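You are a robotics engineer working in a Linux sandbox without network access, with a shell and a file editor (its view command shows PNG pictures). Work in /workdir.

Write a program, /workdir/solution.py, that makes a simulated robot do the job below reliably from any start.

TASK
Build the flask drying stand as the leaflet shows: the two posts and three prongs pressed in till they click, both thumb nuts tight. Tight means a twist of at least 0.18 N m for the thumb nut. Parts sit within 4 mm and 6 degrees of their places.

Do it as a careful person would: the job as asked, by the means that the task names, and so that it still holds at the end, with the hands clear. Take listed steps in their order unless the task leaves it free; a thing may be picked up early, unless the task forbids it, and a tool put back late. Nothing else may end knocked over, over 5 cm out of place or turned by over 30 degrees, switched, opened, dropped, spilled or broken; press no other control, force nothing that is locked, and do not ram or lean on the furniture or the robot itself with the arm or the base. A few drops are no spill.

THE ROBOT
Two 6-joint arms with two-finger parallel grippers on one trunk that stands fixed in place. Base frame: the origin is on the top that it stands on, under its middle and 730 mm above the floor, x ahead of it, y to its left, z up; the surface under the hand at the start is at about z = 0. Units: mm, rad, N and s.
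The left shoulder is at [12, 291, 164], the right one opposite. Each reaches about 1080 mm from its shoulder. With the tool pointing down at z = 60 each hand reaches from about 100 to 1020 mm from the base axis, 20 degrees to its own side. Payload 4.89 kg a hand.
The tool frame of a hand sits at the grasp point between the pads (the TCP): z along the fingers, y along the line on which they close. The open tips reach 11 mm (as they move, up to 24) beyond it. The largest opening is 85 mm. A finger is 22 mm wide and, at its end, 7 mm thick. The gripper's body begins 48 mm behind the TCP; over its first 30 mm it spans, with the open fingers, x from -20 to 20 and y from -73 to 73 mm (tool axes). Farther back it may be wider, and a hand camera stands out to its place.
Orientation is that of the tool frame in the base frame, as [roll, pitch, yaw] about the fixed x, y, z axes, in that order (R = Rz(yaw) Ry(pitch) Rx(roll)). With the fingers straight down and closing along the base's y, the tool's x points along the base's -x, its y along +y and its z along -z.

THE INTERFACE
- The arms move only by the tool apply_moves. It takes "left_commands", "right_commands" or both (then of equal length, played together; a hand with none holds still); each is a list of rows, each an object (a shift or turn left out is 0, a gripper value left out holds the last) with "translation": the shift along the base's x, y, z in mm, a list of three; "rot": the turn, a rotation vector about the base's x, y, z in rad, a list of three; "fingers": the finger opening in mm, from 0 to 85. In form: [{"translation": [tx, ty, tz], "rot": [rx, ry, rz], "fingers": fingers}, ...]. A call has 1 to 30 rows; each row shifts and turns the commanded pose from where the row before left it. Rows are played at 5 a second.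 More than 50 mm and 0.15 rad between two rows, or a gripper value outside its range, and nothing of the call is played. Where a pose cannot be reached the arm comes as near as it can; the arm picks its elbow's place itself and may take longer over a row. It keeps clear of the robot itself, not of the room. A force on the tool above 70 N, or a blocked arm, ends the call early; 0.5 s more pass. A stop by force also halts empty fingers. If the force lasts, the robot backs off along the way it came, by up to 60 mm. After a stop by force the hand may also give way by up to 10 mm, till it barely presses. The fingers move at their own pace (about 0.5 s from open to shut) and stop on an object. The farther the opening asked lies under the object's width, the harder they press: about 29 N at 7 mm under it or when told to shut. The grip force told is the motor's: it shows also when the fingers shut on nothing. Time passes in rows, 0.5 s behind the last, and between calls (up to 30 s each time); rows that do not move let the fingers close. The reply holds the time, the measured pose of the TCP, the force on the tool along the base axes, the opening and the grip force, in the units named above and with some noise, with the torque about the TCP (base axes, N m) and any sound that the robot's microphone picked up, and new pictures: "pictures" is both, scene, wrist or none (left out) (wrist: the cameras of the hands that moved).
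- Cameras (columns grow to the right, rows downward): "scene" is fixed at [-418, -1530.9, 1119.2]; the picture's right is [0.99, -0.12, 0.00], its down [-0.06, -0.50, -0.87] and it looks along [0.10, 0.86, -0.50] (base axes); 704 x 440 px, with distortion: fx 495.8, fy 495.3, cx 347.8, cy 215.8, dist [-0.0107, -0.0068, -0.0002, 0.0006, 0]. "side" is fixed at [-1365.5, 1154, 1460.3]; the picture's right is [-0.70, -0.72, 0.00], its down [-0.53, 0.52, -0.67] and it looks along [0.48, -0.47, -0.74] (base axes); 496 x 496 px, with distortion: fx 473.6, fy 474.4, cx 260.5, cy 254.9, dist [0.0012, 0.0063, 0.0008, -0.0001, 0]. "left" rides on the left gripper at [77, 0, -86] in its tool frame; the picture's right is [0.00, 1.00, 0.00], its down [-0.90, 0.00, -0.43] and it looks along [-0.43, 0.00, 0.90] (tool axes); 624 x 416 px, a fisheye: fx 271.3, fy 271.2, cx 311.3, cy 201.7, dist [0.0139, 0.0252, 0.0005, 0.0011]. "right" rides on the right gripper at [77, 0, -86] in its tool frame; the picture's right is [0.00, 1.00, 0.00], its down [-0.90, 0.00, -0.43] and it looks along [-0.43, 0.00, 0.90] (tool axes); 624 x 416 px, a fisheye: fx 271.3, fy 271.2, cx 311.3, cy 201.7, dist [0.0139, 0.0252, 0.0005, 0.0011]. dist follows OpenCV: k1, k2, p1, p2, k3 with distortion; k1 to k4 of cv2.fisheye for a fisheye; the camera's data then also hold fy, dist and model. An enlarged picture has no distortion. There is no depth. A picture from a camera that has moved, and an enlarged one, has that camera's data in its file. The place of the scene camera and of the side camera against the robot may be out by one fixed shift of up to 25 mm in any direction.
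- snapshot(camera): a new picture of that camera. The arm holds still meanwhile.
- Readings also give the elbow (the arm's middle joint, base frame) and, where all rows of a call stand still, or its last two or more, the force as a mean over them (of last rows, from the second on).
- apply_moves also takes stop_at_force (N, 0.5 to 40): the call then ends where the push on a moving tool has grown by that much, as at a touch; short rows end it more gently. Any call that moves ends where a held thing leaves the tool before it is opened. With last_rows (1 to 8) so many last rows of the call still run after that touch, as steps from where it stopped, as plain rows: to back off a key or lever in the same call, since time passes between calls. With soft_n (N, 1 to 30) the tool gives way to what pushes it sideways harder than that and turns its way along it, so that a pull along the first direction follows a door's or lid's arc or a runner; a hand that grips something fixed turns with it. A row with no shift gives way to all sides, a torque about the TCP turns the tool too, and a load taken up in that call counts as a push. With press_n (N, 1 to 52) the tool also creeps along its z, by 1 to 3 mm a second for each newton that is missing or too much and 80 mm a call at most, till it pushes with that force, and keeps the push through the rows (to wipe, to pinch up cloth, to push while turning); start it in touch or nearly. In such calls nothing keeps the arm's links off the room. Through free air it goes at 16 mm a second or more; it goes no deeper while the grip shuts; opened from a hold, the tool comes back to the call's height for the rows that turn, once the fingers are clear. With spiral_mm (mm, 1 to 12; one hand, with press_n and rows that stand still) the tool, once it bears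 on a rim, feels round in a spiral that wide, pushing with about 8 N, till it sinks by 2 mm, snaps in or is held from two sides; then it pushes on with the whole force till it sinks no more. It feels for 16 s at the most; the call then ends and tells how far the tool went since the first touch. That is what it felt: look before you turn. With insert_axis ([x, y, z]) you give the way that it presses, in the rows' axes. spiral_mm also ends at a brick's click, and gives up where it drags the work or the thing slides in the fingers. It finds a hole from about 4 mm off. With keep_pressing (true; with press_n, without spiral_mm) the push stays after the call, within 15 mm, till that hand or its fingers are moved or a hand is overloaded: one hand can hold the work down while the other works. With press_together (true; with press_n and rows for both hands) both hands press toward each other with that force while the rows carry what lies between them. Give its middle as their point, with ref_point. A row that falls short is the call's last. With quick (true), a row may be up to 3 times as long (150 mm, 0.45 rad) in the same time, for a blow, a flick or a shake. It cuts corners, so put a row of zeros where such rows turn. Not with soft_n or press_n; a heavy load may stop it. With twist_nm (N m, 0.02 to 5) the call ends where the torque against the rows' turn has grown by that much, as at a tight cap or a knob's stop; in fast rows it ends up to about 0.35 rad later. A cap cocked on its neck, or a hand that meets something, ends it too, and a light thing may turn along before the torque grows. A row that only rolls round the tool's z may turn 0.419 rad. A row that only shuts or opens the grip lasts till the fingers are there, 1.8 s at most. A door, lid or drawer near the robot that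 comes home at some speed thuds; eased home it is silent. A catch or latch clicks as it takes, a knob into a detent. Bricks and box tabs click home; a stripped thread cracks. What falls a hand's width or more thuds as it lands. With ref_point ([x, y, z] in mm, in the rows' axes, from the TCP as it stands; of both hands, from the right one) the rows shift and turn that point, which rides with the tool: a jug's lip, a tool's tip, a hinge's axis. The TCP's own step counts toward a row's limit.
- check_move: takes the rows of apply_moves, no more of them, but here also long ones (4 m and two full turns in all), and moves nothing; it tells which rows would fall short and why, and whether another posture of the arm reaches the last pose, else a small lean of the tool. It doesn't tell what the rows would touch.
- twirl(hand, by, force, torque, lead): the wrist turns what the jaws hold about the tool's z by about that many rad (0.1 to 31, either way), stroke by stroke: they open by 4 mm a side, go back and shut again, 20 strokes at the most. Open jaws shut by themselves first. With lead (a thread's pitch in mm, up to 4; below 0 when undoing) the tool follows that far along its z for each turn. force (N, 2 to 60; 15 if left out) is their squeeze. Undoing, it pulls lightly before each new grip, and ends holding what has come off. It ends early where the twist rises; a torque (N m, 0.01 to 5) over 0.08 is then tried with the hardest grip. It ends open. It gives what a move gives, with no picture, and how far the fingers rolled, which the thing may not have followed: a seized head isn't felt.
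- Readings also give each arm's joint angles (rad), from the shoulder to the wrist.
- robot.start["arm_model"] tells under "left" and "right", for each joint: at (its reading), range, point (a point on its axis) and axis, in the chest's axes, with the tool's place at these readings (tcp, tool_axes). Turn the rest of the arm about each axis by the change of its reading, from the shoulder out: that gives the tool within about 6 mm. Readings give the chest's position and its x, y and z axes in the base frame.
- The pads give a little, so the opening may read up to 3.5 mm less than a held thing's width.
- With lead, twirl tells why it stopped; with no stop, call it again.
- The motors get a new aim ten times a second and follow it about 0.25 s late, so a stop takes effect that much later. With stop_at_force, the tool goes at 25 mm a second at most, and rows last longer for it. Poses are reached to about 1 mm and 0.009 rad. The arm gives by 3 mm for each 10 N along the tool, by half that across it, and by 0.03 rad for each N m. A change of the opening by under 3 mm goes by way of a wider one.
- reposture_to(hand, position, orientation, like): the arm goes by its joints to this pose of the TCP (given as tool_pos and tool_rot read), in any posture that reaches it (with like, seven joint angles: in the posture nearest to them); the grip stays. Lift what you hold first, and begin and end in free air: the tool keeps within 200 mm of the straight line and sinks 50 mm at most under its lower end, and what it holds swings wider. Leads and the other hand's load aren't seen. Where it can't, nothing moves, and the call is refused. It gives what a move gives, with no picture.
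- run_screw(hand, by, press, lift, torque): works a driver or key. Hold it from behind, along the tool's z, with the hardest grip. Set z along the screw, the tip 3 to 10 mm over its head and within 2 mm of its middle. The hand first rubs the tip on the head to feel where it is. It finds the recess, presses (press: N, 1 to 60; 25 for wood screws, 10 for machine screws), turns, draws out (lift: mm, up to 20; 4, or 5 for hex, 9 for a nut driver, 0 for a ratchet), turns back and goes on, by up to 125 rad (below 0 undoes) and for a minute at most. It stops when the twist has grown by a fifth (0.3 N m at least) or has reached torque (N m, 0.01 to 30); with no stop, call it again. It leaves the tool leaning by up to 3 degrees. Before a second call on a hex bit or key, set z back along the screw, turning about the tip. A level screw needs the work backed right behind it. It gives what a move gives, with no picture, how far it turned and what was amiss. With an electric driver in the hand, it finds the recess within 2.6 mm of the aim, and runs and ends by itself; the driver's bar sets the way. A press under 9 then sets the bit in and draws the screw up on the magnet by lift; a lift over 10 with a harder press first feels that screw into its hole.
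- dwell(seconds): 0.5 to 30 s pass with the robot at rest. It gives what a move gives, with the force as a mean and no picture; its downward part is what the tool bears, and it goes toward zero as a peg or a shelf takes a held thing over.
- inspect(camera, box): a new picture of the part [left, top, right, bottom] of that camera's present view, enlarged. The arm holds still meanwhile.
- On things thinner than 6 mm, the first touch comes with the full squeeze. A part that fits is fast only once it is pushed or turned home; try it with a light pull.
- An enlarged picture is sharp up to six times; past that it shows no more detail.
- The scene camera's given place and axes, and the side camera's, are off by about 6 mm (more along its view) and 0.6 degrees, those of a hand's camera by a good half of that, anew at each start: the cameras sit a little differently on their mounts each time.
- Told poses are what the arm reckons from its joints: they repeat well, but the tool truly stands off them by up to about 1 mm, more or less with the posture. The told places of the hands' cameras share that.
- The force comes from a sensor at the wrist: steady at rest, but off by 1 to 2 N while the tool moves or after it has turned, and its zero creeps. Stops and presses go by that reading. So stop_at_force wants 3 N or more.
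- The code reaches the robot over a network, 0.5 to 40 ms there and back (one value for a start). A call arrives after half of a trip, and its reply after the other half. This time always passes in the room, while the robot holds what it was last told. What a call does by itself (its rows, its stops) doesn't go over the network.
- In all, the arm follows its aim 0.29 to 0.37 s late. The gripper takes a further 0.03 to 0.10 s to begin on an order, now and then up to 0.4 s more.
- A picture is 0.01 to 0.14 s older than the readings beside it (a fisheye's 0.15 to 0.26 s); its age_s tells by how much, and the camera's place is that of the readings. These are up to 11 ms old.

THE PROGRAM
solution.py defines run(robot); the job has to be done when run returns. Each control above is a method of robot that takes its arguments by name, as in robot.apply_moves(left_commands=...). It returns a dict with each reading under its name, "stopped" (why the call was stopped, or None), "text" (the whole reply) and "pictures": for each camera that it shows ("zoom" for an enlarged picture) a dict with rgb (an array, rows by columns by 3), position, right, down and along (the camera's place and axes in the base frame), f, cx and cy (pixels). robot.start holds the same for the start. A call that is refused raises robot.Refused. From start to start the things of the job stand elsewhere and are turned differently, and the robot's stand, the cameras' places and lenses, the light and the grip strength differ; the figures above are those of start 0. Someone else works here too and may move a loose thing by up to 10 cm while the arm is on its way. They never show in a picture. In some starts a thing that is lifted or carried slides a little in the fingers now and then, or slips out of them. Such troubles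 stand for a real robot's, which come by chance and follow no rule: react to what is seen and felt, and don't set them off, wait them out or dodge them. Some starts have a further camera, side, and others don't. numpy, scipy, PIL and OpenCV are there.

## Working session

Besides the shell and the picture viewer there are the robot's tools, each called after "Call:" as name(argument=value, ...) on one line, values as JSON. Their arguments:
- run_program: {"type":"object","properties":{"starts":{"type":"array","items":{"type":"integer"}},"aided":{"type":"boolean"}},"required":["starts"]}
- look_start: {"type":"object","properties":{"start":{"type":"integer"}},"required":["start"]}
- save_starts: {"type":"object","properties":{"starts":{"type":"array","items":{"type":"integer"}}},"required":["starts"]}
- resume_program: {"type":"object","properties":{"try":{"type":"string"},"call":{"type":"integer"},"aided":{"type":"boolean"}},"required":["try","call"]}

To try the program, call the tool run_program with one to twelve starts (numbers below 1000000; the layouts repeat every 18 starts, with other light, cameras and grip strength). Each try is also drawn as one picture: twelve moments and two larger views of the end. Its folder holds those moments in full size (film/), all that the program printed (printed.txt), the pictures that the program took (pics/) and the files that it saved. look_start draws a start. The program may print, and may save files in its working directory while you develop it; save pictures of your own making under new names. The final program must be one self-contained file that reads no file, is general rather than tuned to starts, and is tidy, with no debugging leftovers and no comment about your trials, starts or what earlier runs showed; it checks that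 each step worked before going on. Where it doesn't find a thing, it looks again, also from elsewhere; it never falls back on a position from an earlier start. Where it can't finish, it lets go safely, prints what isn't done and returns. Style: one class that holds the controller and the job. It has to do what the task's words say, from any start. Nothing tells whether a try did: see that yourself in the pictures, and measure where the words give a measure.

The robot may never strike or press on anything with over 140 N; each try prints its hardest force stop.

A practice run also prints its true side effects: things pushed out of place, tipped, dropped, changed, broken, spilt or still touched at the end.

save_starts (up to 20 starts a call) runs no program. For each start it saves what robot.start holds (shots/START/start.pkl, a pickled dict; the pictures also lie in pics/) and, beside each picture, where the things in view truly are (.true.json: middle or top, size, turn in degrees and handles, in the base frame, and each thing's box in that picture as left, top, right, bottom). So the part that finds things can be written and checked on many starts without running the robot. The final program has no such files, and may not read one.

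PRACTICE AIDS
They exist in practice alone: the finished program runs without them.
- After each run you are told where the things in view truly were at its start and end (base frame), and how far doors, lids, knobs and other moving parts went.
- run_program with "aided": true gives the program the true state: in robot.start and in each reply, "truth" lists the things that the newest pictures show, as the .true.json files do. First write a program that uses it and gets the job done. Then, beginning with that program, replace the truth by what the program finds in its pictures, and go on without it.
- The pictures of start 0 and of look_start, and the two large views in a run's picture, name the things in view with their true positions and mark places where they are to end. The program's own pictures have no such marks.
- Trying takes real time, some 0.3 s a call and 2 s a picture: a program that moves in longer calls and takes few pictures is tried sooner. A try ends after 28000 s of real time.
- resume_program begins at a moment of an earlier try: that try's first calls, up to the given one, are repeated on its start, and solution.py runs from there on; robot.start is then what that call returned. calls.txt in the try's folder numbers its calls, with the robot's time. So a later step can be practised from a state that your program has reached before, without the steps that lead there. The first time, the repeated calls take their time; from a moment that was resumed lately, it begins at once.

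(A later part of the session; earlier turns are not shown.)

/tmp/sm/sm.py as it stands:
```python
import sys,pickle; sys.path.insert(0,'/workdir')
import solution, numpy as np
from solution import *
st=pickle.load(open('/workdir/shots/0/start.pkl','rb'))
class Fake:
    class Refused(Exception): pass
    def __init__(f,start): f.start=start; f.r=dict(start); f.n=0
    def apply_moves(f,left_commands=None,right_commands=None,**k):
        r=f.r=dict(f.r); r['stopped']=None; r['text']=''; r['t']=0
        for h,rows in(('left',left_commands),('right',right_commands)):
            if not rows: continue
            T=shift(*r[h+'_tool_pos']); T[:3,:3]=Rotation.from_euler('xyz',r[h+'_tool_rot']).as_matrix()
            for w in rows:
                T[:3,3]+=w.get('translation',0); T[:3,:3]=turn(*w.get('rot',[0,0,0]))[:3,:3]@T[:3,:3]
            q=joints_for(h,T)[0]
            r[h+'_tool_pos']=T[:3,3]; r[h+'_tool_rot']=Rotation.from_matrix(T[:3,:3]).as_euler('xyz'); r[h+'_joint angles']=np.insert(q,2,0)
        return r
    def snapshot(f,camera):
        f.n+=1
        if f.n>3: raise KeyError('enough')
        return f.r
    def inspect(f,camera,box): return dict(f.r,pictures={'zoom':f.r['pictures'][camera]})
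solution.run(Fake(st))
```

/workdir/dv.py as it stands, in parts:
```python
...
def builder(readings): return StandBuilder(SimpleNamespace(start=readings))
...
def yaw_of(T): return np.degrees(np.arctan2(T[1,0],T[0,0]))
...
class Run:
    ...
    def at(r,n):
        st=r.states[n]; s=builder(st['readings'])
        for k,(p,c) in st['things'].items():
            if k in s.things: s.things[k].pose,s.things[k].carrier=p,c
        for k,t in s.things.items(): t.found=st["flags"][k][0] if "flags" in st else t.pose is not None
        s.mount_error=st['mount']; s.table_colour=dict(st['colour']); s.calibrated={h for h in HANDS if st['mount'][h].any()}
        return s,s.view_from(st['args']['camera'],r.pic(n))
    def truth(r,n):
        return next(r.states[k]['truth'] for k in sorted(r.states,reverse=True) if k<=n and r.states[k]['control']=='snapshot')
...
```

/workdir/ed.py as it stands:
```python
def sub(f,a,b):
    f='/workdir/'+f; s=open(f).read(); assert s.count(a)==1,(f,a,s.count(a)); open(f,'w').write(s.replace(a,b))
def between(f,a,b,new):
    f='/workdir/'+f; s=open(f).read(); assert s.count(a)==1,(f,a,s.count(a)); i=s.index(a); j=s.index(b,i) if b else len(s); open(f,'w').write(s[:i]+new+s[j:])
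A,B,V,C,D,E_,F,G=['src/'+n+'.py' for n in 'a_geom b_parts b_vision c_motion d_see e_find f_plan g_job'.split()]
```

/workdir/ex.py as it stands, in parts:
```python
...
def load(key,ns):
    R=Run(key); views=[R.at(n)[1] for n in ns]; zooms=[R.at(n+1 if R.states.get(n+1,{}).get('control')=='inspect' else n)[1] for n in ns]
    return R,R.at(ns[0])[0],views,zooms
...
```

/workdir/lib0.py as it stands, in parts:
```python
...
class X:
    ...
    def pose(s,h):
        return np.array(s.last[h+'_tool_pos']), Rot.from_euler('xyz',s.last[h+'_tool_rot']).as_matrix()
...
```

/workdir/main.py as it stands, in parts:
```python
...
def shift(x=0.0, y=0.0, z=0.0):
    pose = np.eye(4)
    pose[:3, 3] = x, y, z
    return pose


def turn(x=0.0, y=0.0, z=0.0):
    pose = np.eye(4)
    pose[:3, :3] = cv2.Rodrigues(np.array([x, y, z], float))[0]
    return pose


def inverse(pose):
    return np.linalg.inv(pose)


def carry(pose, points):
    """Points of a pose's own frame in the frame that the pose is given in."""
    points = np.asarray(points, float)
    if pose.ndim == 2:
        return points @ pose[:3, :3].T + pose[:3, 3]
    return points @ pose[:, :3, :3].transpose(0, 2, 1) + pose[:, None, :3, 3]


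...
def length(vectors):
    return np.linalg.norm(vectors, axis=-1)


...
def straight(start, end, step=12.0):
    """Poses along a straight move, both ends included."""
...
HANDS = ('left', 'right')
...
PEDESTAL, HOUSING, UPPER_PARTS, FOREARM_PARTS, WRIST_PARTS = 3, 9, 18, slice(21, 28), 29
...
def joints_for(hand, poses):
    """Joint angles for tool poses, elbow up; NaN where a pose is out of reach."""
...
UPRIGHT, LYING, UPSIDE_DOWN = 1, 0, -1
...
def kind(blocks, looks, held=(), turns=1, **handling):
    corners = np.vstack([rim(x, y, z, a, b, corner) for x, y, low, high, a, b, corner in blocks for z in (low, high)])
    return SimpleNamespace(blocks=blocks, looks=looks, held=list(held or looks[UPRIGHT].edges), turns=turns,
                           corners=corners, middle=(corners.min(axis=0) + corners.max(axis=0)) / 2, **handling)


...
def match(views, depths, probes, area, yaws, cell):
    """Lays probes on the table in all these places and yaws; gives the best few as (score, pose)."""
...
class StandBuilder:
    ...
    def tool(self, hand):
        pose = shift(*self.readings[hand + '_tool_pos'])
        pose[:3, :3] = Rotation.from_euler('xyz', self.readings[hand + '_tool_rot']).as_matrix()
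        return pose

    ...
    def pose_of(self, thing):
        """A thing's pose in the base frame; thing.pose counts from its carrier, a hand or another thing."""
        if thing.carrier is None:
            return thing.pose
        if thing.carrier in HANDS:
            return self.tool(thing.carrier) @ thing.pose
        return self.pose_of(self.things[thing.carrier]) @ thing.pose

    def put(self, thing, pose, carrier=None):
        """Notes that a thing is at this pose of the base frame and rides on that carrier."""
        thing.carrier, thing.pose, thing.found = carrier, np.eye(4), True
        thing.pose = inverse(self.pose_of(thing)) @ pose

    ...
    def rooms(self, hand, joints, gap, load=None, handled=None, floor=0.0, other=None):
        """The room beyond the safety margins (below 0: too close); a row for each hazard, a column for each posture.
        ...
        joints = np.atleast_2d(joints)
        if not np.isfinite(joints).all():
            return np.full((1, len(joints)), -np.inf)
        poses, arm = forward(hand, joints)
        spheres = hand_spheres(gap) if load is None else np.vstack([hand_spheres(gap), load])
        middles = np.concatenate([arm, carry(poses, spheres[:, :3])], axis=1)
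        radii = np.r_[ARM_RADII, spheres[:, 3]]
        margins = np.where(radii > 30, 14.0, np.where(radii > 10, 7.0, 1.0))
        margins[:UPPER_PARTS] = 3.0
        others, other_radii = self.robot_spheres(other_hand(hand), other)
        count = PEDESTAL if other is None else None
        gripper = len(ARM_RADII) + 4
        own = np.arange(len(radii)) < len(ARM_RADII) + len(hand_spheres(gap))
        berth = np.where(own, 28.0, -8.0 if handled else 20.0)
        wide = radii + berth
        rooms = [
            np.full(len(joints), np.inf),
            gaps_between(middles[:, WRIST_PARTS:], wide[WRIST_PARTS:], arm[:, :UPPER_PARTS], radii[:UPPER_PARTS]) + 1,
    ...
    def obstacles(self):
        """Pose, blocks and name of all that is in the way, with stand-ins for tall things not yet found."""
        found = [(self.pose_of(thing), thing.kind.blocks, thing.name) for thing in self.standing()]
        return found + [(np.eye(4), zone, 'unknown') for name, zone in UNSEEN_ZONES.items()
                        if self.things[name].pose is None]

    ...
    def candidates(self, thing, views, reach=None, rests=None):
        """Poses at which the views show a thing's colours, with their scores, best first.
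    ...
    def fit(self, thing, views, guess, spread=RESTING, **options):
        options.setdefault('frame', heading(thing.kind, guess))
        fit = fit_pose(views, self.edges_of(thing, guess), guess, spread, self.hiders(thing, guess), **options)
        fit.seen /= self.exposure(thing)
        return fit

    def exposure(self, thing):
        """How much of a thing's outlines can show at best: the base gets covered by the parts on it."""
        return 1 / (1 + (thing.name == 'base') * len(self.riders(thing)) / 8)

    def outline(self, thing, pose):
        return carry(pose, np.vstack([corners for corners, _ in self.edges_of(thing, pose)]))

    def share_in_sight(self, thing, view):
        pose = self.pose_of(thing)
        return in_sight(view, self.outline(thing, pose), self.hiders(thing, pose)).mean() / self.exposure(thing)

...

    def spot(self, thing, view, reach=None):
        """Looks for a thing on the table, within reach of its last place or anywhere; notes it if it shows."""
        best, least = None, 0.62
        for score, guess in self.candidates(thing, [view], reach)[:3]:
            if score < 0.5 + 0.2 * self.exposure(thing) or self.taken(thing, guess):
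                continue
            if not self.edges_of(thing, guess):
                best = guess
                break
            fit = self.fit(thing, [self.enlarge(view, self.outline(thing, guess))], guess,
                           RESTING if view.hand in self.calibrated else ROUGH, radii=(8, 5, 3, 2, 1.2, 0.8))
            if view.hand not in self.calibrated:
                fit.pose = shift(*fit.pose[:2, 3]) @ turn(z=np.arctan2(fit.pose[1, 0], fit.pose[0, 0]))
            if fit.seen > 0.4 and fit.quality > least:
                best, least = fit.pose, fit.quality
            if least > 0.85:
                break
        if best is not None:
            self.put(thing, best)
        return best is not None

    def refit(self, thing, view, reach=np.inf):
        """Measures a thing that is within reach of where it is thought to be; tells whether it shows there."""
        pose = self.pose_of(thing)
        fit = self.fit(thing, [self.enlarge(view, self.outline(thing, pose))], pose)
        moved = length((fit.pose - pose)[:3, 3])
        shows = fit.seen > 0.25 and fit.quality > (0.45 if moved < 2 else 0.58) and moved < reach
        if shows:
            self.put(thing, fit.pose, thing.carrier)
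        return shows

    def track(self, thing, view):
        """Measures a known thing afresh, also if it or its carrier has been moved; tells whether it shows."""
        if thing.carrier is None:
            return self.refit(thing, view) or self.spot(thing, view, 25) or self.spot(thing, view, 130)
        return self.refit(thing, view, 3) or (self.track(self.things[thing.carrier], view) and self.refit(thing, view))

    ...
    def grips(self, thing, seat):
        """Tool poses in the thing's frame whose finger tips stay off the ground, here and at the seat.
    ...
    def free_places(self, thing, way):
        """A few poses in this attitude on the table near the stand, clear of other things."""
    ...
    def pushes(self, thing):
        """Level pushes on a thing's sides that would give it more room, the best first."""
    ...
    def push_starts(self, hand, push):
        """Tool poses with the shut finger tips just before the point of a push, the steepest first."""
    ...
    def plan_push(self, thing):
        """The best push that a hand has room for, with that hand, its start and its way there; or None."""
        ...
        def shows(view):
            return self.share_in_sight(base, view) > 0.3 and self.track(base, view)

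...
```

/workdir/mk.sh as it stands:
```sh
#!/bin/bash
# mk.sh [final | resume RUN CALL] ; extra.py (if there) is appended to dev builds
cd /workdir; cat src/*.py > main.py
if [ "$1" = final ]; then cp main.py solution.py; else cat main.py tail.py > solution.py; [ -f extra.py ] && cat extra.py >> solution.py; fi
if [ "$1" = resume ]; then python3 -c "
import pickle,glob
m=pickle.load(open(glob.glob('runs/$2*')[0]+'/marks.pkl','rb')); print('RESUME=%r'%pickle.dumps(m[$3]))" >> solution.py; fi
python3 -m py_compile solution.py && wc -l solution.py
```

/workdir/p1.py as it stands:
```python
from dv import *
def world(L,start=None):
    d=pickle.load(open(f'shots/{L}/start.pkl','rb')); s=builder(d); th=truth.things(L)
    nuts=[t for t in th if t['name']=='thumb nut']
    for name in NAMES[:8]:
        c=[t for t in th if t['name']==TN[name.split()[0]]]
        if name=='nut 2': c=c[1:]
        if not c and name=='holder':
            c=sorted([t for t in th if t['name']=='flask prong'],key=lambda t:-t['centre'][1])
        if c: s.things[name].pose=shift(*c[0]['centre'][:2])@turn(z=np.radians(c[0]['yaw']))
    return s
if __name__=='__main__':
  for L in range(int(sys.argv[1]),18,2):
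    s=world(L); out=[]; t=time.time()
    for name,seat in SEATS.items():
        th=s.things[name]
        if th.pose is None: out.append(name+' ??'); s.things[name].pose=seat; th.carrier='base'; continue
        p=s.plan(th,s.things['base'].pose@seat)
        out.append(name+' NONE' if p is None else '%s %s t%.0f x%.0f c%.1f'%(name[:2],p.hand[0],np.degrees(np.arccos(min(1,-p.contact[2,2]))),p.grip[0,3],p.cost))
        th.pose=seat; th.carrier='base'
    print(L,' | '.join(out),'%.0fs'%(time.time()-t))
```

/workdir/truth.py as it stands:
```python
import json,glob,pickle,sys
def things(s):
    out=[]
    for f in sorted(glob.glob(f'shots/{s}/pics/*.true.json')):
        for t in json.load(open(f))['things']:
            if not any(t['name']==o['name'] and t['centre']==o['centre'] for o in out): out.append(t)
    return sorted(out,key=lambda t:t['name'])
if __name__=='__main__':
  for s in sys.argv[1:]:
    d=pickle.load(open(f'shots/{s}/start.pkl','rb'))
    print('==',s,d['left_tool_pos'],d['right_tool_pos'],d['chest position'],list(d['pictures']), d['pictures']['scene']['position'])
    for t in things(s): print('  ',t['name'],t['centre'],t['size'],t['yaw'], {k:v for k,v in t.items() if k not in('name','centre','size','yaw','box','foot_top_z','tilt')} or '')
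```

```bash
cd /workdir; python3 - <<'E'
from ed import *
sub(C,"        margins[:UPPER_PARTS] = 3.0\n","        margins[:UPPER_PARTS], margins[WRIST_PARTS] = 3.0, 40.0\n")
E
cat > t8.py <<'E'
from dv import *
m=pickle.load(open(Run('025_start106').dir+'/marks.pkl','rb')); st=m[534]; s=builder(st['readings'])
for n,t in s.things.items(): (t.pose,t.carrier),(t.found,t.done)=st['things'][n],st['flags'][n]
s.leaflet_doubt=1; th=s.things['nut 2']; th.pose=shift(-10,-34)@th.pose
print({n:s.pose_of(t)[:3,3].round().tolist() for n,t in s.things.items()}, yaw_of(s.things['leaflet'].pose), yaw_of(s.things['base'].pose))
print(carry(inverse(s.things['leaflet'].pose),carry(th.pose,th.kind.middle)))
place=s.free_places(th,UPSIDE_DOWN)[0]; names=['housing','self1','self2','other','mast','floor']+[o[2] for o in s.obstacles()]; out=[]
for off,sl,grip in s.grips(th,place):
    for h in HANDS:
        c=th.pose@grip; r=s.rooms(h,joints_for(h,c),36,handled=th.name)[:,0]
        out.append((round(r.min(),1),h,names[r.argmin()] if len(r)>1 else 'reach',c[:3,2].round(2).tolist(),c[:3,0].round(2).tolist(),c[:3,3].round().tolist()))
for o in sorted(out,reverse=True)[:12]: print(o)
E
python3 t8.py
```

```text
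{'leaflet': [610.0, -95.0, 0.0], 'base': [285.0, 16.0, 0.0], 'holder': [425.0, -359.0, -0.0], 'grid': [267.0, -27.0, 24.0], 'shelf': [271.0, 60.0, 149.0], 'cup': [388.0, 11.0, 24.0], 'nut 1': [176.0, 30.0, 159.0], 'nut 2': [501.0, 14.0, 18.0], 'post 1': [176.0, 30.0, 24.0], 'post 2': [367.0, 89.0, 24.0], 'prong 1': [425.0, -359.0, 6.0], 'prong 2': [430.0, -409.0, 6.0], 'prong 3': [436.0, -458.0, 6.0]} -93.25843881474805 17.243394627126598
[-102.2  -115.59    8.91]
(np.float64(-2.8), 'right', 'leaflet', [0.12, -0.06, -0.99], [-0.87, 0.47, -0.13], [501.0, 14.0, 28.0])
(np.float64(-2.8), 'left', 'leaflet', [0.12, -0.06, -0.99], [-0.87, 0.47, -0.13], [501.0, 14.0, 28.0])
(np.float64(-3.5), 'right', 'leaflet', [0.26, 0.01, -0.97], [0.97, 0.03, 0.26], [501.0, 14.0, 29.0])
(np.float64(-3.5), 'left', 'leaflet', [0.26, 0.01, -0.97], [0.97, 0.03, 0.26], [501.0, 14.0, 29.0])
(np.float64(-3.6), 'right', 'leaflet', [0.34, -0.18, -0.92], [0.81, -0.44, 0.38], [501.0, 14.0, 29.0])
(np.float64(-3.6), 'right', 'leaflet', [0.34, -0.18, -0.92], [-0.81, 0.44, -0.38], [501.0, 14.0, 29.0])
(np.float64(-3.8), 'right', 'leaflet', [0.0, -0.0, -1.0], [-0.88, 0.48, -0.0], [501.0, 14.0, 27.0])
(np.float64(-3.8), 'left', 'leaflet', [0.0, -0.0, -1.0], [-0.88, 0.48, -0.0], [501.0, 14.0, 27.0])
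(np.float64(-4.1), 'right', 'cup', [0.13, 0.0, -0.99], [-0.99, -0.03, -0.13], [501.0, 14.0, 28.0])
(np.float64(-4.1), 'left', 'cup', [0.13, 0.0, -0.99], [-0.99, -0.03, -0.13], [501.0, 14.0, 28.0])
(np.float64(-4.2), 'right', 'leaflet', [0.23, -0.12, -0.97], [0.85, -0.46, 0.26], [501.0, 14.0, 29.0])
(np.float64(-4.2), 'right', 'leaflet', [0.23, -0.12, -0.97], [-0.85, 0.46, -0.26], [501.0, 14.0, 29.0])
```

```bash
cd /workdir; cat > t9.py <<'E'
from dv import *
m=pickle.load(open(Run('025_start106').dir+'/marks.pkl','rb')); st=m[534]; s=builder(st['readings'])
for n,t in s.things.items(): (t.pose,t.carrier),(t.found,t.done)=st['things'][n],st['flags'][n]
s.leaflet_doubt=1; th=s.things['nut 2']; th.pose=shift(float(sys.argv[1]),float(sys.argv[2]))@th.pose
print(carry(inverse(s.things['leaflet'].pose),carry(th.pose,th.kind.middle)))
names=['housing','self1','self2','other','mast','floor']+[o[2] for o in s.obstacles()]
P=s.pushes(th); print(len(P)); k=0
for push in P:
    ss=s.push_starts('left',push)
    if ss and k<25:
        k+=1; best=[]
        for start in ss:
            end = shift(*push.stroke * push.way) @ start
            r=s.rooms('left',joints_for('left',straight(end,start)),0,np.empty((0,4)),th.name).min(axis=1); best.append((round(r.min(),1),names[r.argmin()] if len(r)>1 else 'reach'))
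        print(push.point.round(),push.way,push.stroke,round(push.gain),len(ss),max(best))
print(s.plan_push(th) is not None)
E
python3 t9.py 0 0; python3 t9.py -10 -34
```

```text
[-136.71 -107.54    8.92]
240
[520.  62.   2.] [ 0.46 -0.89  0.  ] 100 -1 1 (np.float64(-30.0), 'leaflet')
[520.  62.   2.] [ 0.46 -0.89  0.  ] 40 -2 1 (np.float64(-19.1), 'leaflet')
[510.  62.   2.] [ 0.03 -1.    0.  ] 20 -2 1 (np.float64(1.1), 'leaflet')
[515.  62.   2.] [ 0.46 -0.89  0.  ] 20 -2 1 (np.float64(-6.2), 'leaflet')
[520.  62.   2.] [ 0.46 -0.89  0.  ] 65 -3 1 (np.float64(-28.2), 'leaflet')
[520.  62.   2.] [ 0.46 -0.89  0.  ] 20 -3 1 (np.float64(-9.0), 'leaflet')
[515.  62.   2.] [ 0.46 -0.89  0.  ] 40 -3 1 (np.float64(-16.4), 'leaflet')
[509.  30.   2.] [0.3  0.95 0.  ] 20 -4 4 (np.float64(-0.1), 'leaflet')
[505.  61.   2.] [-0.41 -0.91  0.  ] 20 -5 1 (np.float64(1.3), 'leaflet')
[515.  62.   2.] [ 0.46 -0.89  0.  ] 65 -7 1 (np.float64(-28.1), 'leaflet')
[515.  62.   2.] [ 0.46 -0.89  0.  ] 100 -12 1 (np.float64(-30.0), 'leaflet')
False
[-102.2  -115.59    8.91]
248
[506.  -0.   2.] [-0.03  1.    0.  ] 100 25 1 (np.float64(-7.4), 'cup')
[504.  -4.   2.] [-0.35  0.94  0.  ] 100 18 2 (np.float64(-29.7), 'cup')
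[510.  28.   2.] [ 0.03 -1.    0.  ] 100 17 1 (np.float64(-7.1), 'leaflet')
[506.  -0.   2.] [-0.03  1.    0.  ] 65 17 1 (np.float64(-7.4), 'cup')
[504.  -4.   2.] [-0.35  0.94  0.  ] 65 14 2 (np.float64(-20.5), 'cup')
[503.  31.   2.] [-0.69 -0.73  0.  ] 100 13 2 (np.float64(-17.6), 'post 2')
[503.  31.   2.] [-0.69 -0.73  0.  ] 65 8 2 (np.float64(-14.0), 'cup')
[505.  28.   2.] [ 0.03 -1.    0.  ] 65 8 1 (np.float64(-7.4), 'cup')
[506.  -0.   2.] [-0.03  1.    0.  ] 40 7 1 (np.float64(-7.3), 'cup')
[505.  28.   2.] [ 0.03 -1.    0.  ] 100 7 1 (np.float64(-7.4), 'cup')
[510.  28.   2.] [ 0.03 -1.    0.  ] 65 7 1 (np.float64(-4.6), 'cup')
[501.  -0.   2.] [-0.03  1.    0.  ] 100 6 1 (np.float64(-9.1), 'cup')
[510.  28.   2.] [ 0.03 -1.    0.  ] 40 5 1 (np.float64(-4.7), 'cup')
[503.  31.   2.] [-0.69 -0.73  0.  ] 40 5 2 (np.float64(-6.3), 'cup')
[505.  28.   2.] [ 0.03 -1.    0.  ] 20 5 1 (np.float64(-6.4), 'cup')
[506.  -0.   2.] [-0.03  1.    0.  ] 20 5 1 (np.float64(-6.3), 'cup')
[501.  -0.   2.] [-0.03  1.    0.  ] 65 4 1 (np.float64(-9.1), 'cup')
[503.  31.   2.] [-0.3  -0.95  0.  ] 100 4 2 (np.float64(-21.6), 'cup')
[504.  -4.   2.] [-0.35  0.94  0.  ] 40 4 2 (np.float64(-19.4), 'cup')
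[503.  31.   2.] [-0.3  -0.95  0.  ] 65 3 2 (np.float64(-0.2), 'cup')
[501.  -0.   2.] [-0.03  1.    0.  ] 40 3 1 (np.float64(-9.2), 'cup')
[510.  28.   2.] [ 0.03 -1.    0.  ] 20 3 1 (np.float64(-4.3), 'cup')
[504.  -4.   2.] [-0.35  0.94  0.  ] 20 2 2 (np.float64(-13.1), 'cup')
[501.  -0.   2.] [-0.03  1.    0.  ] 20 2 1 (np.float64(-7.3), 'cup')
[503.  31.   2.] [-0.3  -0.95  0.  ] 40 2 2 (np.float64(1.5), 'floor')
True
```

```bash
cd /workdir; grep -n -E "> install|PRINT|< examine|< in_place True|< measure_in_hand|fit shelf|> insert|> sits|HEARD" runs/025_start105/log.txt | sed -E 's/ +/ /g' | awk -F: '$1>430 && $1<880' | cut -c1-175 | head -80
```

```text
448: < examine True at [367.6 10.9 17.2] yaw 131.0 tilt 81.9 | TRUE d [ 0.6 -0.1 -0.8] yaw -51.0 tilt 81 
482:> install post 2
508:PRINT Setback: a move ended early: stopped in row 5 (right hand): the held thing left the tool; the commanded pose is now the measured one
511:> install post 2
540: < examine True at [ 266. -106.2 6.8] yaw -6.5 tilt 90.0 | TRUE d [ 1. -0.2 -0.2] yaw -178.0 tilt 90 
586: < measure_in_hand True at [221.4 119.3 279.5] yaw 127.1 tilt 0.3 | TRUE d [ 0.4 -0.7 -1.5] yaw -53.0 tilt 4 inhand [ 51.55 0.16 101.43] pitch -37.4
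601: < measure_in_hand True at [154.2 209.1 138.1] yaw 127.4 tilt 3.6 | TRUE d [ 1.2 0.1 -0.9] yaw -52.0 tilt 3 inhand [ 47. -0.23 103.36] pitch -33.7
606: > insert post 2 right
609: #298 t449 mv5 r {'press_n': 12, 'spiral_mm': 4, 'insert_axis': [0, 0, -1]} [165.9, 193.6, 135.1] F [-0.7, 0.1, 0.3] Tz -0.01 g 14.1 STOP stopped in row 5 (right hand): it
617: > sits post 2
620:> install shelf
630: fit shelf q 1.00 seen 1.00 moved [-0.06 0.08 0.13] [-1. -0. -2.] 
635: fit shelf q 0.37 seen 0.86 moved [-0.24 3.14 0. ] [ -0. 0. -14.] 
638: fit shelf q 0.67 seen 0.85 moved [-0.06 -4.25 0.19] [-0. -0. 8.] 
639: fit shelf q 0.63 seen 0.72 moved [-0.72 3.69 0.13] [-1. -0. -1.] 
640: fit shelf q 0.52 seen 0.86 moved [-0.06 1.76 0.19] [-1. 0. 5.] 
650: fit shelf q 0.48 seen 1.00 moved [-0.35 -0.3 0.05] [-0. 0. -0.] 
655: fit shelf q 0.51 seen 0.87 moved [ 0.25 0.11 -0.08] [-1. -0. -0.] 
668: fit shelf q 0.45 seen 0.68 moved [ 0.79 -0.77 0.18] [ 0. -0. 1.] 
669: fit shelf q 0.22 seen 0.69 moved [-0.56 0.74 -2.64] [ 9. 7. -0.] 
670: fit shelf q 0.23 seen 0.69 moved [-0.05 0.06 3.09] [-3. -2. -0.] 
671: fit shelf q 0.26 seen 0.83 moved [-1.57 2.08 2.23] [-25. -18. 0.] 
672: fit shelf q 0.24 seen 0.84 moved [-0.25 0.35 1.29] [-13. -10. 0.] 
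673: fit shelf q 0.45 seen 0.68 moved [ 0.42 -0.29 0.19] [78. 58. 1.] 
674: fit shelf q 0.45 seen 0.68 moved [ 1.15 -1.24 0.13] [-77. -59. 1.] 
675: fit shelf q 0.21 seen 0.68 moved [-0.25 0.33 2.68] [17. 13. -0.] 
676: fit shelf q 0.35 seen 0.81 moved [ 0.37 -0.45 -1.17] [33. 25. 0.] 
677: fit shelf q 0.34 seen 0.70 moved [ 0.69 -0.9 1.16] [15. 12. -0.] 
678: fit shelf q 0.26 seen 0.81 moved [ 0.62 -0.77 -1.28] [-33. -25. -0.] 
679: fit shelf q 0.20 seen 0.63 moved [ 1. -1.37 1.98] [-22. -16. 0.] 
680: fit shelf q 0.18 seen 0.95 moved [ 0.04 -0.03 0.53] [12. 10. -1.] 
681: fit shelf q 0.19 seen 0.69 moved [ 0.01 -0.01 -1.24] [-4. -3. 0.] 
682: fit shelf q 0.32 seen 0.94 moved [ 1.09 -1.33 -1.52] [-16. -10. -0.] 
683: < measure_in_hand False at [213.8 128.1 212.3] yaw -53.1 tilt 0.3 | TRUE d [-46.2 60.1 -0.7] yaw -53.0 tilt 1 inhand [ 0.23 -0.01 23.86] pitch 0.2
694:> install shelf
702: fit shelf q 0.48 seen 1.00 moved [0.47 0.26 0.13] [ 0. -0. 5.] 
707: fit shelf q 0.54 seen 0.87 moved [-0.14 0.61 0.4 ] [ 0. 0. -1.] 
720: fit shelf q 0.66 seen 0.68 moved [0.28 0.05 0.32] [-0. -1. -0.] 
721: fit shelf q 0.65 seen 0.68 moved [0.3 0.04 7.27] [-0. -1. 0.] 
722: fit shelf q 0.21 seen 0.75 moved [-0.07 0.11 2.72] [24. 18. -0.] 
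723: fit shelf q 0.31 seen 0.83 moved [-0.28 0.39 1.09] [50. 37. -0.] 
724: fit shelf q 0.15 seen 0.84 moved [ 0.39 -0.51 1.82] [-13. -10. 0.] 
725: fit shelf q 0.67 seen 0.68 moved [-0.02 0.45 0.32] [76. 56. -0.] 
726: fit shelf q 0.65 seen 0.68 moved [ 0.57 -0.36 0.27] [-77. -58. 0.] 
727: fit shelf q 0.43 seen 0.68 moved [-0.12 0.13 1.73] [22. 16. -0.] 
728: fit shelf q 0.65 seen 0.68 moved [ 0.76 -0.71 0.23] [-150. -112. 1.] 
729: fit shelf q 0.37 seen 0.68 moved [0.01 0. 0.56] [78. 58. -0.] 
730: fit shelf q 0.18 seen 0.91 moved [ 0.75 -1.02 -1.88] [2. 2. 0.] 
731: fit shelf q 0.27 seen 0.63 moved [ 0.45 -0.62 1.96] [-3. -2. -0.] 
732: fit shelf q 0.38 seen 0.95 moved [ 0.36 -0.44 -0.83] [-35. -25. 2.] 
733: fit shelf q 0.51 seen 0.56 moved [ 2.88 -3.83 0.7 ] [-82. -61. -0.] 
734: fit shelf q 0.18 seen 0.95 moved [ 0.97 -1.29 -2.26] [-40. -29. 1.] 
735: < measure_in_hand True at [214.9 128.3 213.6] yaw -53.3 tilt 0.3 | TRUE d [ 44.9 -59.7 0.6] yaw 127.0 tilt 0 inhand [-0.46 0.31 22.96] pitch 0.2
751: fit shelf q 0.66 seen 0.68 moved [-0.1 0.13 -0.26] [-0. 0. 1.] 
752: fit shelf q 0.66 seen 0.68 moved [-0.07 0.13 6.7 ] [-0. 0. 1.] 
753: fit shelf q 0.24 seen 0.82 moved [-0.71 0.97 4.24] [64. 48. -0.] 
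754: fit shelf q 0.24 seen 0.83 moved [ 0.08 -0.09 0.35] [-3. -2. 0.] 
755: fit shelf q 0.29 seen 0.84 moved [-0.37 0.61 7.32] [49. 36. -0.] 
756: fit shelf q 0.66 seen 0.68 moved [-0.39 0.52 -0.27] [76. 57. -0.] 
757: fit shelf q 0.66 seen 0.68 moved [ 0.17 -0.23 -0.28] [-76. -57. 1.] 
758: fit shelf q 0.41 seen 0.68 moved [-0.24 0.32 1.12] [21. 15. -0.] 
759: fit shelf q 0.65 seen 0.68 moved [ 0.41 -0.55 -0.32] [-151. -112. 2.] 
760: fit shelf q 0.39 seen 0.68 moved [-0.56 0.74 0.8 ] [84. 63. -1.] 
761: fit shelf q 0.15 seen 0.90 moved [ 0.56 -0.85 -2.59] [2. 2. 1.] 
762: fit shelf q 0.28 seen 0.58 moved [ 0.31 -0.39 1.56] [-4. -3. -0.] 
763: fit shelf q 0.30 seen 0.92 moved [-0.21 0.32 -0.76] [-27. -20. 1.] 
764: fit shelf q 0.50 seen 0.56 moved [ 2.83 -3.7 0.14] [-82. -61. 0.] 
765: fit shelf q 0.22 seen 0.94 moved [ 0.19 -0.23 -1.62] [-19. -14. 1.] 
766: < measure_in_hand True at [214.2 129.7 186.9] yaw -53.1 tilt 0.1 | TRUE d [ 45.2 -60.3 0.9] yaw 127.0 tilt 0 inhand [-0.29 0.31 23.22] pitch 0.2
773: > insert shelf left
785: > sits shelf
786: fit shelf q 0.11 seen 0.83 moved [-0.06 -0.66 0.22] [ -0. -1. -11.] 
790:PRINT Setback: the shelf does not show on its seat
791:> install shelf
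797: > sits shelf
799: fit shelf q 0.05 seen 0.83 moved [-0.44 0.41 -0.02] [-1. -1. 1.] 
819: < examine True at [136.5 144.2 17.6] yaw 127.0 tilt 27.4 | TRUE d [0.5 0.2 0.6] yaw 127.0 tilt 28 
826: fit shelf q 0.96 seen 1.00 moved [0.24 0.34 0.22] [1. 0. 1.] 
831: fit shelf q 1.00 seen 0.98 moved [-0.36 -0.14 -0.07] [1. 1. 1.] 
845: fit shelf q 1.00 seen 0.81 moved [0.3 0.15 0.03] [ 1. -1. -3.] 
```

```bash
cd /workdir; sed -n '620,667p' runs/025_start105/log.txt | sed -E 's/ +/ /g' | cut -c1-170; sed -n '773,790p' runs/025_start105/log.txt | sed -E 's/ +/ /g' | cut -c1-200
```

```text
> install shelf
 > pick shelf
 plan shelf ('left', array([380., 498., 23.]), 'tilt 0', 'cost 1.2') 0.4s
 #306 t464 mv30 r [380.6, -755.0, 373.2] F [4.5, 1.5, -0.9] Tz -0.03 g 32.0 
 #307 t466 mv11 r [104.3, -818.4, 418.5] F [5.7, 1.5, -0.4] Tz -0.01 g 32.0 
 #308 t472 mv26 l [380.3, 498.3, 230.4] F [0.0, 0.0, 0.3] Tz 0.08 g 73.9 
 #309 t473 mv2 l [380.3, 498.4, 230.4] F [-0.3, 0.1, 0.3] Tz 0.07 g 73.9 
 #310 snapshot left 
 > track shelf
 #311 inspect left [211, 36, 415, 240] 
 fit shelf q 1.00 seen 1.00 moved [-0.06 0.08 0.13] [-1. -0. -2.] 
 < track True at [380.4 498.1 5. ] yaw 92.8 tilt 0.2 | TRUE d [ 0.4 -0.9 -0. ] yaw 93.0 tilt 0 
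 #312 t476 mv10 l [380.1, 498.6, 52.8] F [0.1, 0.1, 0.4] Tz 0.08 g 73.9 
 #313 snapshot left 
 > track shelf
 fit shelf q 0.37 seen 0.86 moved [-0.24 3.14 0. ] [ -0. 0. -14.] 
 > spot shelf 25
 cand shelf (25,) [(0.85, 388.0, 481.0), (0.81, 386.0, 523.0), (0.71, 387.0, 500.0)]
 fit shelf q 0.67 seen 0.85 moved [-0.06 -4.25 0.19] [-0. -0. 8.] 
 fit shelf q 0.63 seen 0.72 moved [-0.72 3.69 0.13] [-1. -0. -1.] 
 fit shelf q 0.52 seen 0.86 moved [-0.06 1.76 0.19] [-1. 0. 5.] 
 < spot True at [387.9 476.5 5.2] yaw 92.6 tilt 0.2 | TRUE d [ 3.9 -75.5 0.2] yaw 93.0 tilt 0 
 < track True at [387.9 476.5 5.2] yaw 92.6 tilt 0.2 | TRUE d [ 3.9 -75.5 0.2] yaw 93.0 tilt 0 
 #314 t478 mv5 l [379.7, 499.4, 222.4] F [0.0, 0.3, 0.3] Tz 0.06 g 73.9 
 plan shelf ('left', array([388., 477., 23.]), 'tilt 0', 'cost 0.9') 0.3s
 #315 t479 mv3 l [387.8, 476.4, 230.9] F [-0.1, 0.6, 0.4] Tz 0.07 g 73.9 
 #316 t480 mv2 l [387.7, 476.5, 230.9] F [-0.4, 0.6, 0.4] Tz 0.08 g 73.9 
 #317 snapshot left 
 > track shelf
 #318 inspect left [211, 37, 415, 241] 
 fit shelf q 0.48 seen 1.00 moved [-0.35 -0.3 0.05] [-0. 0. -0.] 
 < track True at [387.6 476.2 5.2] yaw 92.6 tilt 0.2 | TRUE d [ 3.6 -75.8 0.2] yaw 93.0 tilt 0 
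 #319 t483 mv10 l [387.5, 476.5, 53.4] F [-0.2, 0.0, 0.8] Tz 0.06 g 73.9 
 #320 snapshot left 
 > track shelf
 fit shelf q 0.51 seen 0.87 moved [ 0.25 0.11 -0.08] [-1. -0. -0.] 
 < track True at [387.8 476.3 5.1] yaw 92.6 tilt 0.2 | TRUE d [ 3.8 -75.7 0.1] yaw 93.0 tilt 0 
 > grasp shelf left 30
 #321 t484 mv3 l [388.3, 476.3, 52.2] F [0.1, 0.2, 1.2] Tz 0.07 g 73.9 
 #322 t485 mv3 l [388.2, 476.4, 53.3] F [-0.7, -0.2, 1.1] Tz 0.06 g 73.9 
 #323 t488 mv8 l {'stop_at_force': 7} [388.1, 476.7, 23.8] F [0.3, 0.5, -0.4] Tz 0.04 g 73.9 
 #324 t489 mv2 l [387.9, 476.7, 24.0] F [0.3, -0.2, -1.0] Tz 0.0 g 56.0 
 #325 t491 mv3 l [387.8, 476.1, 53.0] F [0.3, 0.2, -2.1] Tz 0.0 g 56.0 
 #326 t492 mv5 l [388.1, 478.5, 233.1] F [0.7, 0.2, -1.6] Tz 0.01 g 56.0 
 > bring shelf left
 #327 t497 mv21 l [213.9, 127.9, 231.2] F [1.4, -0.2, -2.5] Tz -0.04 g 56.0 
 #328 snapshot left 
 > measure_in_hand shelf left
 > insert shelf left
 #362 t550 mv15 l {'stop_at_force': 4.5} [213.8, 128.8, 194.0] F [0.4, 0.2, -0.5] Tz 0.05 g 56.0 STOP stopped in row 5 (left hand): the force on the tool changed by as much as was asked; the commanded
 #363 t551 mv5 l {'press_n': 6} [214.0, 128.7, 191.2] F [1.4, -0.1, 3.1] Tz 0.04 g 56.0 
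 #364 t557 mv5 l {'press_n': 8, 'spiral_mm': 4} [213.7, 129.3, 164.6] F [0.3, 0.7, -0.7] Tz 0.04 g 56.0 STOP stopped in row 5 (left hand): it sank and bears again, or is held from two sides; the comma
 #365 t558 mv1 l {'stop_at_force': 4.5} [213.5, 129.4, 169.6] F [0.2, -0.2, -1.7] Tz -0.03 g 56.0 
 #366 t559 mv5 l {'press_n': 6, 'insert_axis': [0, 0, -1]} [214.1, 129.1, 162.0] F [-0.2, -0.5, 4.6] Tz 0.03 g 56.0 
 #367 t561 mv2 l [214.2, 129.0, 162.0] F [0.2, 0.4, 0.0] Tz 0.01 g 73.9 
 #368 t562 mv2 l [213.9, 129.3, 183.4] F [0.2, 0.1, -0.7] Tz -0.01 g 73.9 
 #369 t563 mv1 l [215.2, 126.9, 223.5] F [0.0, 0.1, -0.9] Tz -0.01 g 73.9 
 #370 snapshot left 
 #371 inspect left [237, 33, 471, 267] 
 fit base q 0.82 seen 0.49 moved [ 0.51 0.45 -0.01] [-0. 0. 1.] 
 > sits shelf
 fit shelf q 0.11 seen 0.83 moved [-0.06 -0.66 0.22] [ -0. -1. -11.] 
 < sits False
 > lose shelf
< EXC install RuntimeError('the shelf does not show on its seat')
PRINT Setback: the shelf does not show on its seat
```

```bash
cd /workdir; python3 - <<'E'
from ed import *
sub(E_,'''    def spot(self, thing, view, reach=None):
        """Looks for a thing on the table, within reach of its last place or anywhere; notes it if it shows."""
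        best, least = None, 0.62
        for score, guess in self.candidates(thing, [view], reach)[:3]:
''','''    def spot(self, thing, view, reaches=(None,), rival=0.0):
        """Looks for a thing on the table, within these reaches of its last place or anywhere; notes it if it shows.

        rival: the quality of a fit at its last place, which another place has to beat clearly.
        """
        best, least = None, max(0.62, rival + 0.15)
        for score, guess in (one for reach in reaches for one in self.candidates(thing, [view], reach)[:3]):
''')
sub(E_,'''        """Measures a thing that is within reach of where it is thought to be; tells whether it shows there."""''',
'''        """Measures a thing within reach of where it is thought to be; gives the fit's quality, 0 if it is not there."""''')
sub(E_,'''            self.put(thing, fit.pose, thing.carrier)
        return shows
''','''            self.put(thing, fit.pose, thing.carrier)
        return fit.quality * shows
''')
sub(E_,'''            return self.refit(thing, view) or self.spot(thing, view, 25) or self.spot(thing, view, 130)
''','''            quality = self.refit(thing, view)
            return quality > 0.75 or self.spot(thing, view, (25, 130), quality) or quality
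''')
sub(E_,"                self.spot(thing, view, 130)\n","                self.spot(thing, view, (130,))\n")
E
awk 'length>120 {print FILENAME": "FNR}' src/*.py; grep -n "spot(" src/*.py
grep -h -A3 "> track" runs/024_*/log.txt | grep " fit " | awk '{n=$2; i=3; if ($3!="q") i=4; q=$(i+1); b=(q<0.45)?"a<.45":(q<0.6)?"b<.6":(q<0.75)?"c<.75":"d"; c[n" "b]++} END {for (k in c) print k, c[k]}' | sort
cat > t10.py <<'E'
from dv import *
R=Run('025_start105')
for n in (310,313,317,320):
    s,v=R.at(n); s.enlarge=lambda view,spots:view; th=s.things['shelf']; t0=time.time(); r=s.track(th,v); print(n,r,carry(th.pose,th.kind.middle),[t['centre'] for t in R.truth(n) if t['name']=='slotted shelf'],'%.1fs'%(time.time()-t0))
E
python3 t10.py
```

```text
src/e_find.py:29:    def spot(self, thing, view, reaches=(None,), rival=0.0):
src/e_find.py:67:            return quality > 0.75 or self.spot(thing, view, (25, 130), quality) or quality
src/e_find.py:76:                self.spot(thing, view, (130,))
src/e_find.py:243:                        self.spot(thing, view)
base a<.45 1
base b<.6 1
base c<.75 14
base d 206
cup d 24
grid d 29
holder a<.45 5
holder b<.6 1
holder c<.75 2
holder d 2
nut d 50
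post a<.45 7
post b<.6 1
post c<.75 2
post d 38
prong c<.75 1
prong d 71
shelf d 28
310 True [380.95 497.57   4.89] [[380.0, 499.0, 5.0]] 0.0s
313 True [384.52 551.3    5.1 ] [[384.0, 552.0, 5.0]] 0.4s
317 True [384.88 550.45   5.29] [[384.0, 552.0, 5.0]] 0.3s
320 True [384.42 551.17   4.9 ] [[384.0, 552.0, 5.0]] 0.4s
```

```bash
cd /workdir; cat > t11.py <<'E'
# believed pose displaced: is track right or False?
from dv import *
part=int(sys.argv[1]); rng=np.random.default_rng(part); tot={}; T0=time.time()
for d in sorted(glob.glob('runs/024_*'))[part::2]:
    R=Run(os.path.basename(d)); L=open(d+'/log.txt').read().split('\n')
    for i,l in enumerate(L):
        m=re.match(r' *#(\d+) snapshot',l); t=m and re.match(r' *> track (grid|shelf|base|cup|nut \d)',L[i+1])
        if not t: continue
        name=t.group(1); n=int(m.group(1))
        if name[:3] in('bas','nut','cup') and rng.random()<0.7: continue
        for trial in range(3 if name in('grid','shelf') else 1):
            s,v=R.at(n); s.enlarge=lambda view,spots:view; th=s.things[name]
            if th.carrier or not s.track(th,v): break
            true=th.pose.copy(); a=rng.uniform(0,6.28); r=rng.uniform(8,100)
            along=trial<2 and name in('grid','shelf','base')
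            dx,dy=(r*rng.choice([-1,1]),rng.uniform(-7,7)) if along else (r*np.cos(a),r*np.sin(a))
            th.pose=true@shift(dx,dy)@turn(z=0 if along else rng.uniform(-.3,.3))
            if s.share_in_sight(th,v)<=0.3: res='unseen'
            else:
                ok=s.track(th,v); e=length((th.pose-true)[:3,3]); res='lost' if not ok else 'ok' if e<3 else 'WRONG'
            k=name.split()[0]+' '+res; tot[k]=tot.get(k,0)+1
            if res=='WRONG': print(d[-8:],n,name,'d',round(dx),round(dy),'err',(inverse(true)@th.pose)[:2,3].round(),'ret',ok,'toolz %.0f'%v.tool[2,3],flush=True)
print(sorted(tot.items()),'%.0fs'%(time.time()-T0))
E
(timeout 560 python3 t11.py 0 > /tmp/a.txt 2>&1 & sleep 2; timeout 560 python3 t11.py 1 > /tmp/b.txt 2>&1; wait); cat /tmp/a.txt /tmp/b.txt
```

```text
_start78 207 shelf d 74 -3 err [74. -0.] ret True toolz 52
_start89 200 shelf d -57 -1 err [-37.   0.] ret True toolz 53
_start89 227 shelf d -82 -3 err [-25.   0.] ret True toolz 53
_start89 227 shelf d 73 19 err [-25.   0.] ret True toolz 53
_start89 255 shelf d -74 4 err [-75.  -0.] ret 0.7070569548445653 toolz 231
_start91 93 grid d -69 6 err [-66.   0.] ret True toolz 97
_start97 186 shelf d -39 5 err [-38.   0.] ret True toolz 54
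_start97 186 shelf d -52 -3 err [-50.   0.] ret 0.7102080309627476 toolz 54
[('base ok', 2), ('grid WRONG', 1), ('grid lost', 5), ('grid ok', 36), ('nut ok', 9), ('nut unseen', 1), ('shelf WRONG', 7), ('shelf ok', 41)] 30s
_start90 198 shelf d 39 -4 err [37. -0.] ret True toolz 53
_start90 198 shelf d 30 -3 err [25.  0.] ret True toolz 53
_start90 198 shelf d 28 14 err [25.  0.] ret True toolz 53
_start94 193 shelf d -79 0 err [-75.   0.] ret True toolz 53
_start94 193 shelf d -9 -7 err [-13.   0.] ret 0.7018633540372672 toolz 53
_start96 187 shelf d 37 5 err [38. -0.] ret True toolz 54
[('cup ok', 2), ('grid lost', 6), ('grid ok', 35), ('grid unseen', 1), ('nut ok', 6), ('nut unseen', 1), ('shelf WRONG', 6), ('shelf ok', 30)] 29s
```

```bash
cd /workdir; python3 - <<'E'
from ed import *
sub(E_,"max(0.62, rival + 0.15)","max(0.62, rival + 0.08)")
sub(E_,"            if least > 0.85:\n","            if best is not None and self.beyond_doubt(thing, least):\n")
sub(E_,"return quality > 0.75 or self.spot","return self.beyond_doubt(thing, quality) or self.spot")
sub(E_,"    def outline(self, thing, pose):",'''    def beyond_doubt(self, thing, quality):
        """Whether a fit is too good for a near miss, such as a slotted plate that is a few slots off."""
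        return quality > 0.5 + 0.4 * self.exposure(thing)

    def outline(self, thing, pose):''')
E
sed -i "s/if name\[:3\] in('bas','nut','cup') and rng.random()<0.7: continue/if name[:3] in('nut',) and rng.random()<0.5: continue/; s/t=m and re.match(r' \*> track (grid|shelf|base|cup|nut \\\\d)',L\[i+1\])/t=m and (re.match(r' *> track (grid|shelf|base|cup|nut \\\\d)',L[i+1]) or (rng.random()<0.4 and re.search(r'> track (base)',' '.join(L[i+1:i+7]))))/" t11.py; grep -n "t=m and" t11.py
(timeout 560 python3 t11.py 0 > /tmp/a.txt 2>&1 & sleep 2; timeout 560 python3 t11.py 1 > /tmp/b.txt 2>&1; wait); cat /tmp/a.txt /tmp/b.txt
```

```text
7:        m=re.match(r' *#(\d+) snapshot',l); t=m and (re.match(r' *> track (grid|shelf|base|cup|nut \d)',L[i+1]) or (rng.random()<0.4 and re.search(r'> track (base)',' '.join(L[i+1:i+7]))))
_start78 79 grid d 68 -2 err [65. -0.] ret True toolz 52
_start91 233 shelf d -57 4 err [-25.   0.] ret True toolz 53
_start93 205 base d -10 0 err [-9.  1.] ret 0.5298664792691496 toolz 205
[('base WRONG', 1), ('base lost', 13), ('base ok', 15), ('base unseen', 4), ('cup ok', 11), ('cup unseen', 1), ('grid WRONG', 1), ('grid lost', 5), ('grid ok', 36), ('nut ok', 14), ('nut unseen', 1), ('shelf WRONG', 1), ('shelf ok', 45), ('shelf unseen', 2)] 51s
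_start84 114 grid d -92 0 err [-65.   0.] ret True toolz 53
_start94 193 shelf d 70 -1 err [25.  0.] ret True toolz 53
_start94 193 shelf d -12 29 err [25. -0.] ret True toolz 53
[('base lost', 14), ('base ok', 15), ('base unseen', 3), ('cup ok', 11), ('cup unseen', 1), ('grid WRONG', 1), ('grid lost', 5), ('grid ok', 36), ('nut lost', 1), ('nut ok', 8), ('shelf WRONG', 2), ('shelf ok', 33), ('shelf unseen', 1)] 51s
```

```bash
cd /workdir; ls extra.py 2>&1; awk 'length>120 {print FILENAME": "FNR}' src/*.py; ./mk.sh; (python3 fk.py 0 > /tmp/a.txt 2>&1 & sleep 2; timeout 500 python3 fk.py 1 > /tmp/b.txt 2>&1; wait); tail -8 /tmp/a.txt /tmp/b.txt | cut -c1-200; cd /tmp/sm; python3 sm.py | tail -3; python3 -m pyflakes /workdir/main.py
```

```text
ls: cannot access 'extra.py': No such file or directory
2122 solution.py
              ^^^^^^^^^^^^^^^^^^^^^^^^
KeyError: 'enough'

tail: option used in invalid context -- 8
python3.13: No module named pyflakes
```

```bash
cd /workdir; tail -n 12 /tmp/a.txt | cut -c1-200; tail -n 12 /tmp/b.txt | cut -c1-200
```

```text
0 [] rows 931 8s [-1.8  -0.25  1.6 ] [-1.2  -0.25  1.6 ]
2 ['nut 1 r t23 x0 gap290 aside', 'prong 3 r t15 x0 gap549'] rows 787 17s [-2.3  0.3  0.7] [-1.2  -0.25  1.6 ]
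4 ['grid r t0 x-60 gap102', 'cup l t0 x0 gap71'] rows 981 8s [-1.8  -0.25  1.6 ] [-1.2  -0.25  1.6 ]
6 [] rows 1060 9s [-1.8  -0.25  1.6 ] [-1.2  -0.25  1.6 ]
8 ['grid r t0 x-75 gap90'] rows 928 9s [-1.8  -0.25  1.6 ] [-1.2  -0.25  1.6 ]
10 ['nut 1 l t15 x0 gap71 aside'] rows 969 9s [-1.2  -0.25  1.6 ] [-2.75  0.3   0.7 ]
12 ['nut 1 l t0 x0 gap85'] rows 1131 8s [-1.2  -0.25  1.6 ] [-2.75  0.3   0.7 ]
14 ['grid r t0 x45 gap93'] rows 937 8s [-1.8  -0.25  1.6 ] [-1.2  -0.25  1.6 ]
16 [] rows 921 8s [-1.8  -0.25  1.6 ] [-1.2  -0.25  1.6 ]
1 [] rows 935 9s [-1.8  -0.25  1.6 ] [-1.2  -0.25  1.6 ]
3 [] rows 929 10s [-1.8  -0.25  1.6 ] [-1.2  -0.25  1.6 ]
5 ['shelf l t0 x-60 gap432'] rows 896 10s [-1.8  -0.25  1.6 ] [-1.2  -0.25  1.6 ]
7 ['nut 1 l t0 x0 gap82'] rows 858 9s [-1.2  -0.25  1.6 ] [-2.75  0.3   0.7 ]
9 ['grid r t0 x30 gap91', 'nut 2 r t8 x0 gap435 aside'] rows 995 12s [-2.3  -0.25  1.6 ] [-1.2  -0.25  1.6 ]
11 ['nut 1 l t15 x0 gap65 aside'] rows 960 7s [-1.8  -0.25  1.6 ] [-1.2  -0.25  1.6 ]
13 [] rows 904 9s [-1.8  -0.25  1.6 ] [-1.2  -0.25  1.6 ]
15 ['grid l t8 x-45 gap359'] rows 946 8s [ 0.4  -0.25  1.6 ] [-2.75 -0.25  1.6 ]
17 ['grid r t0 x0 gap78'] rows 873 8s [-1.8  -0.25  1.6 ] [-1.2  -0.25  1.6 ]
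```

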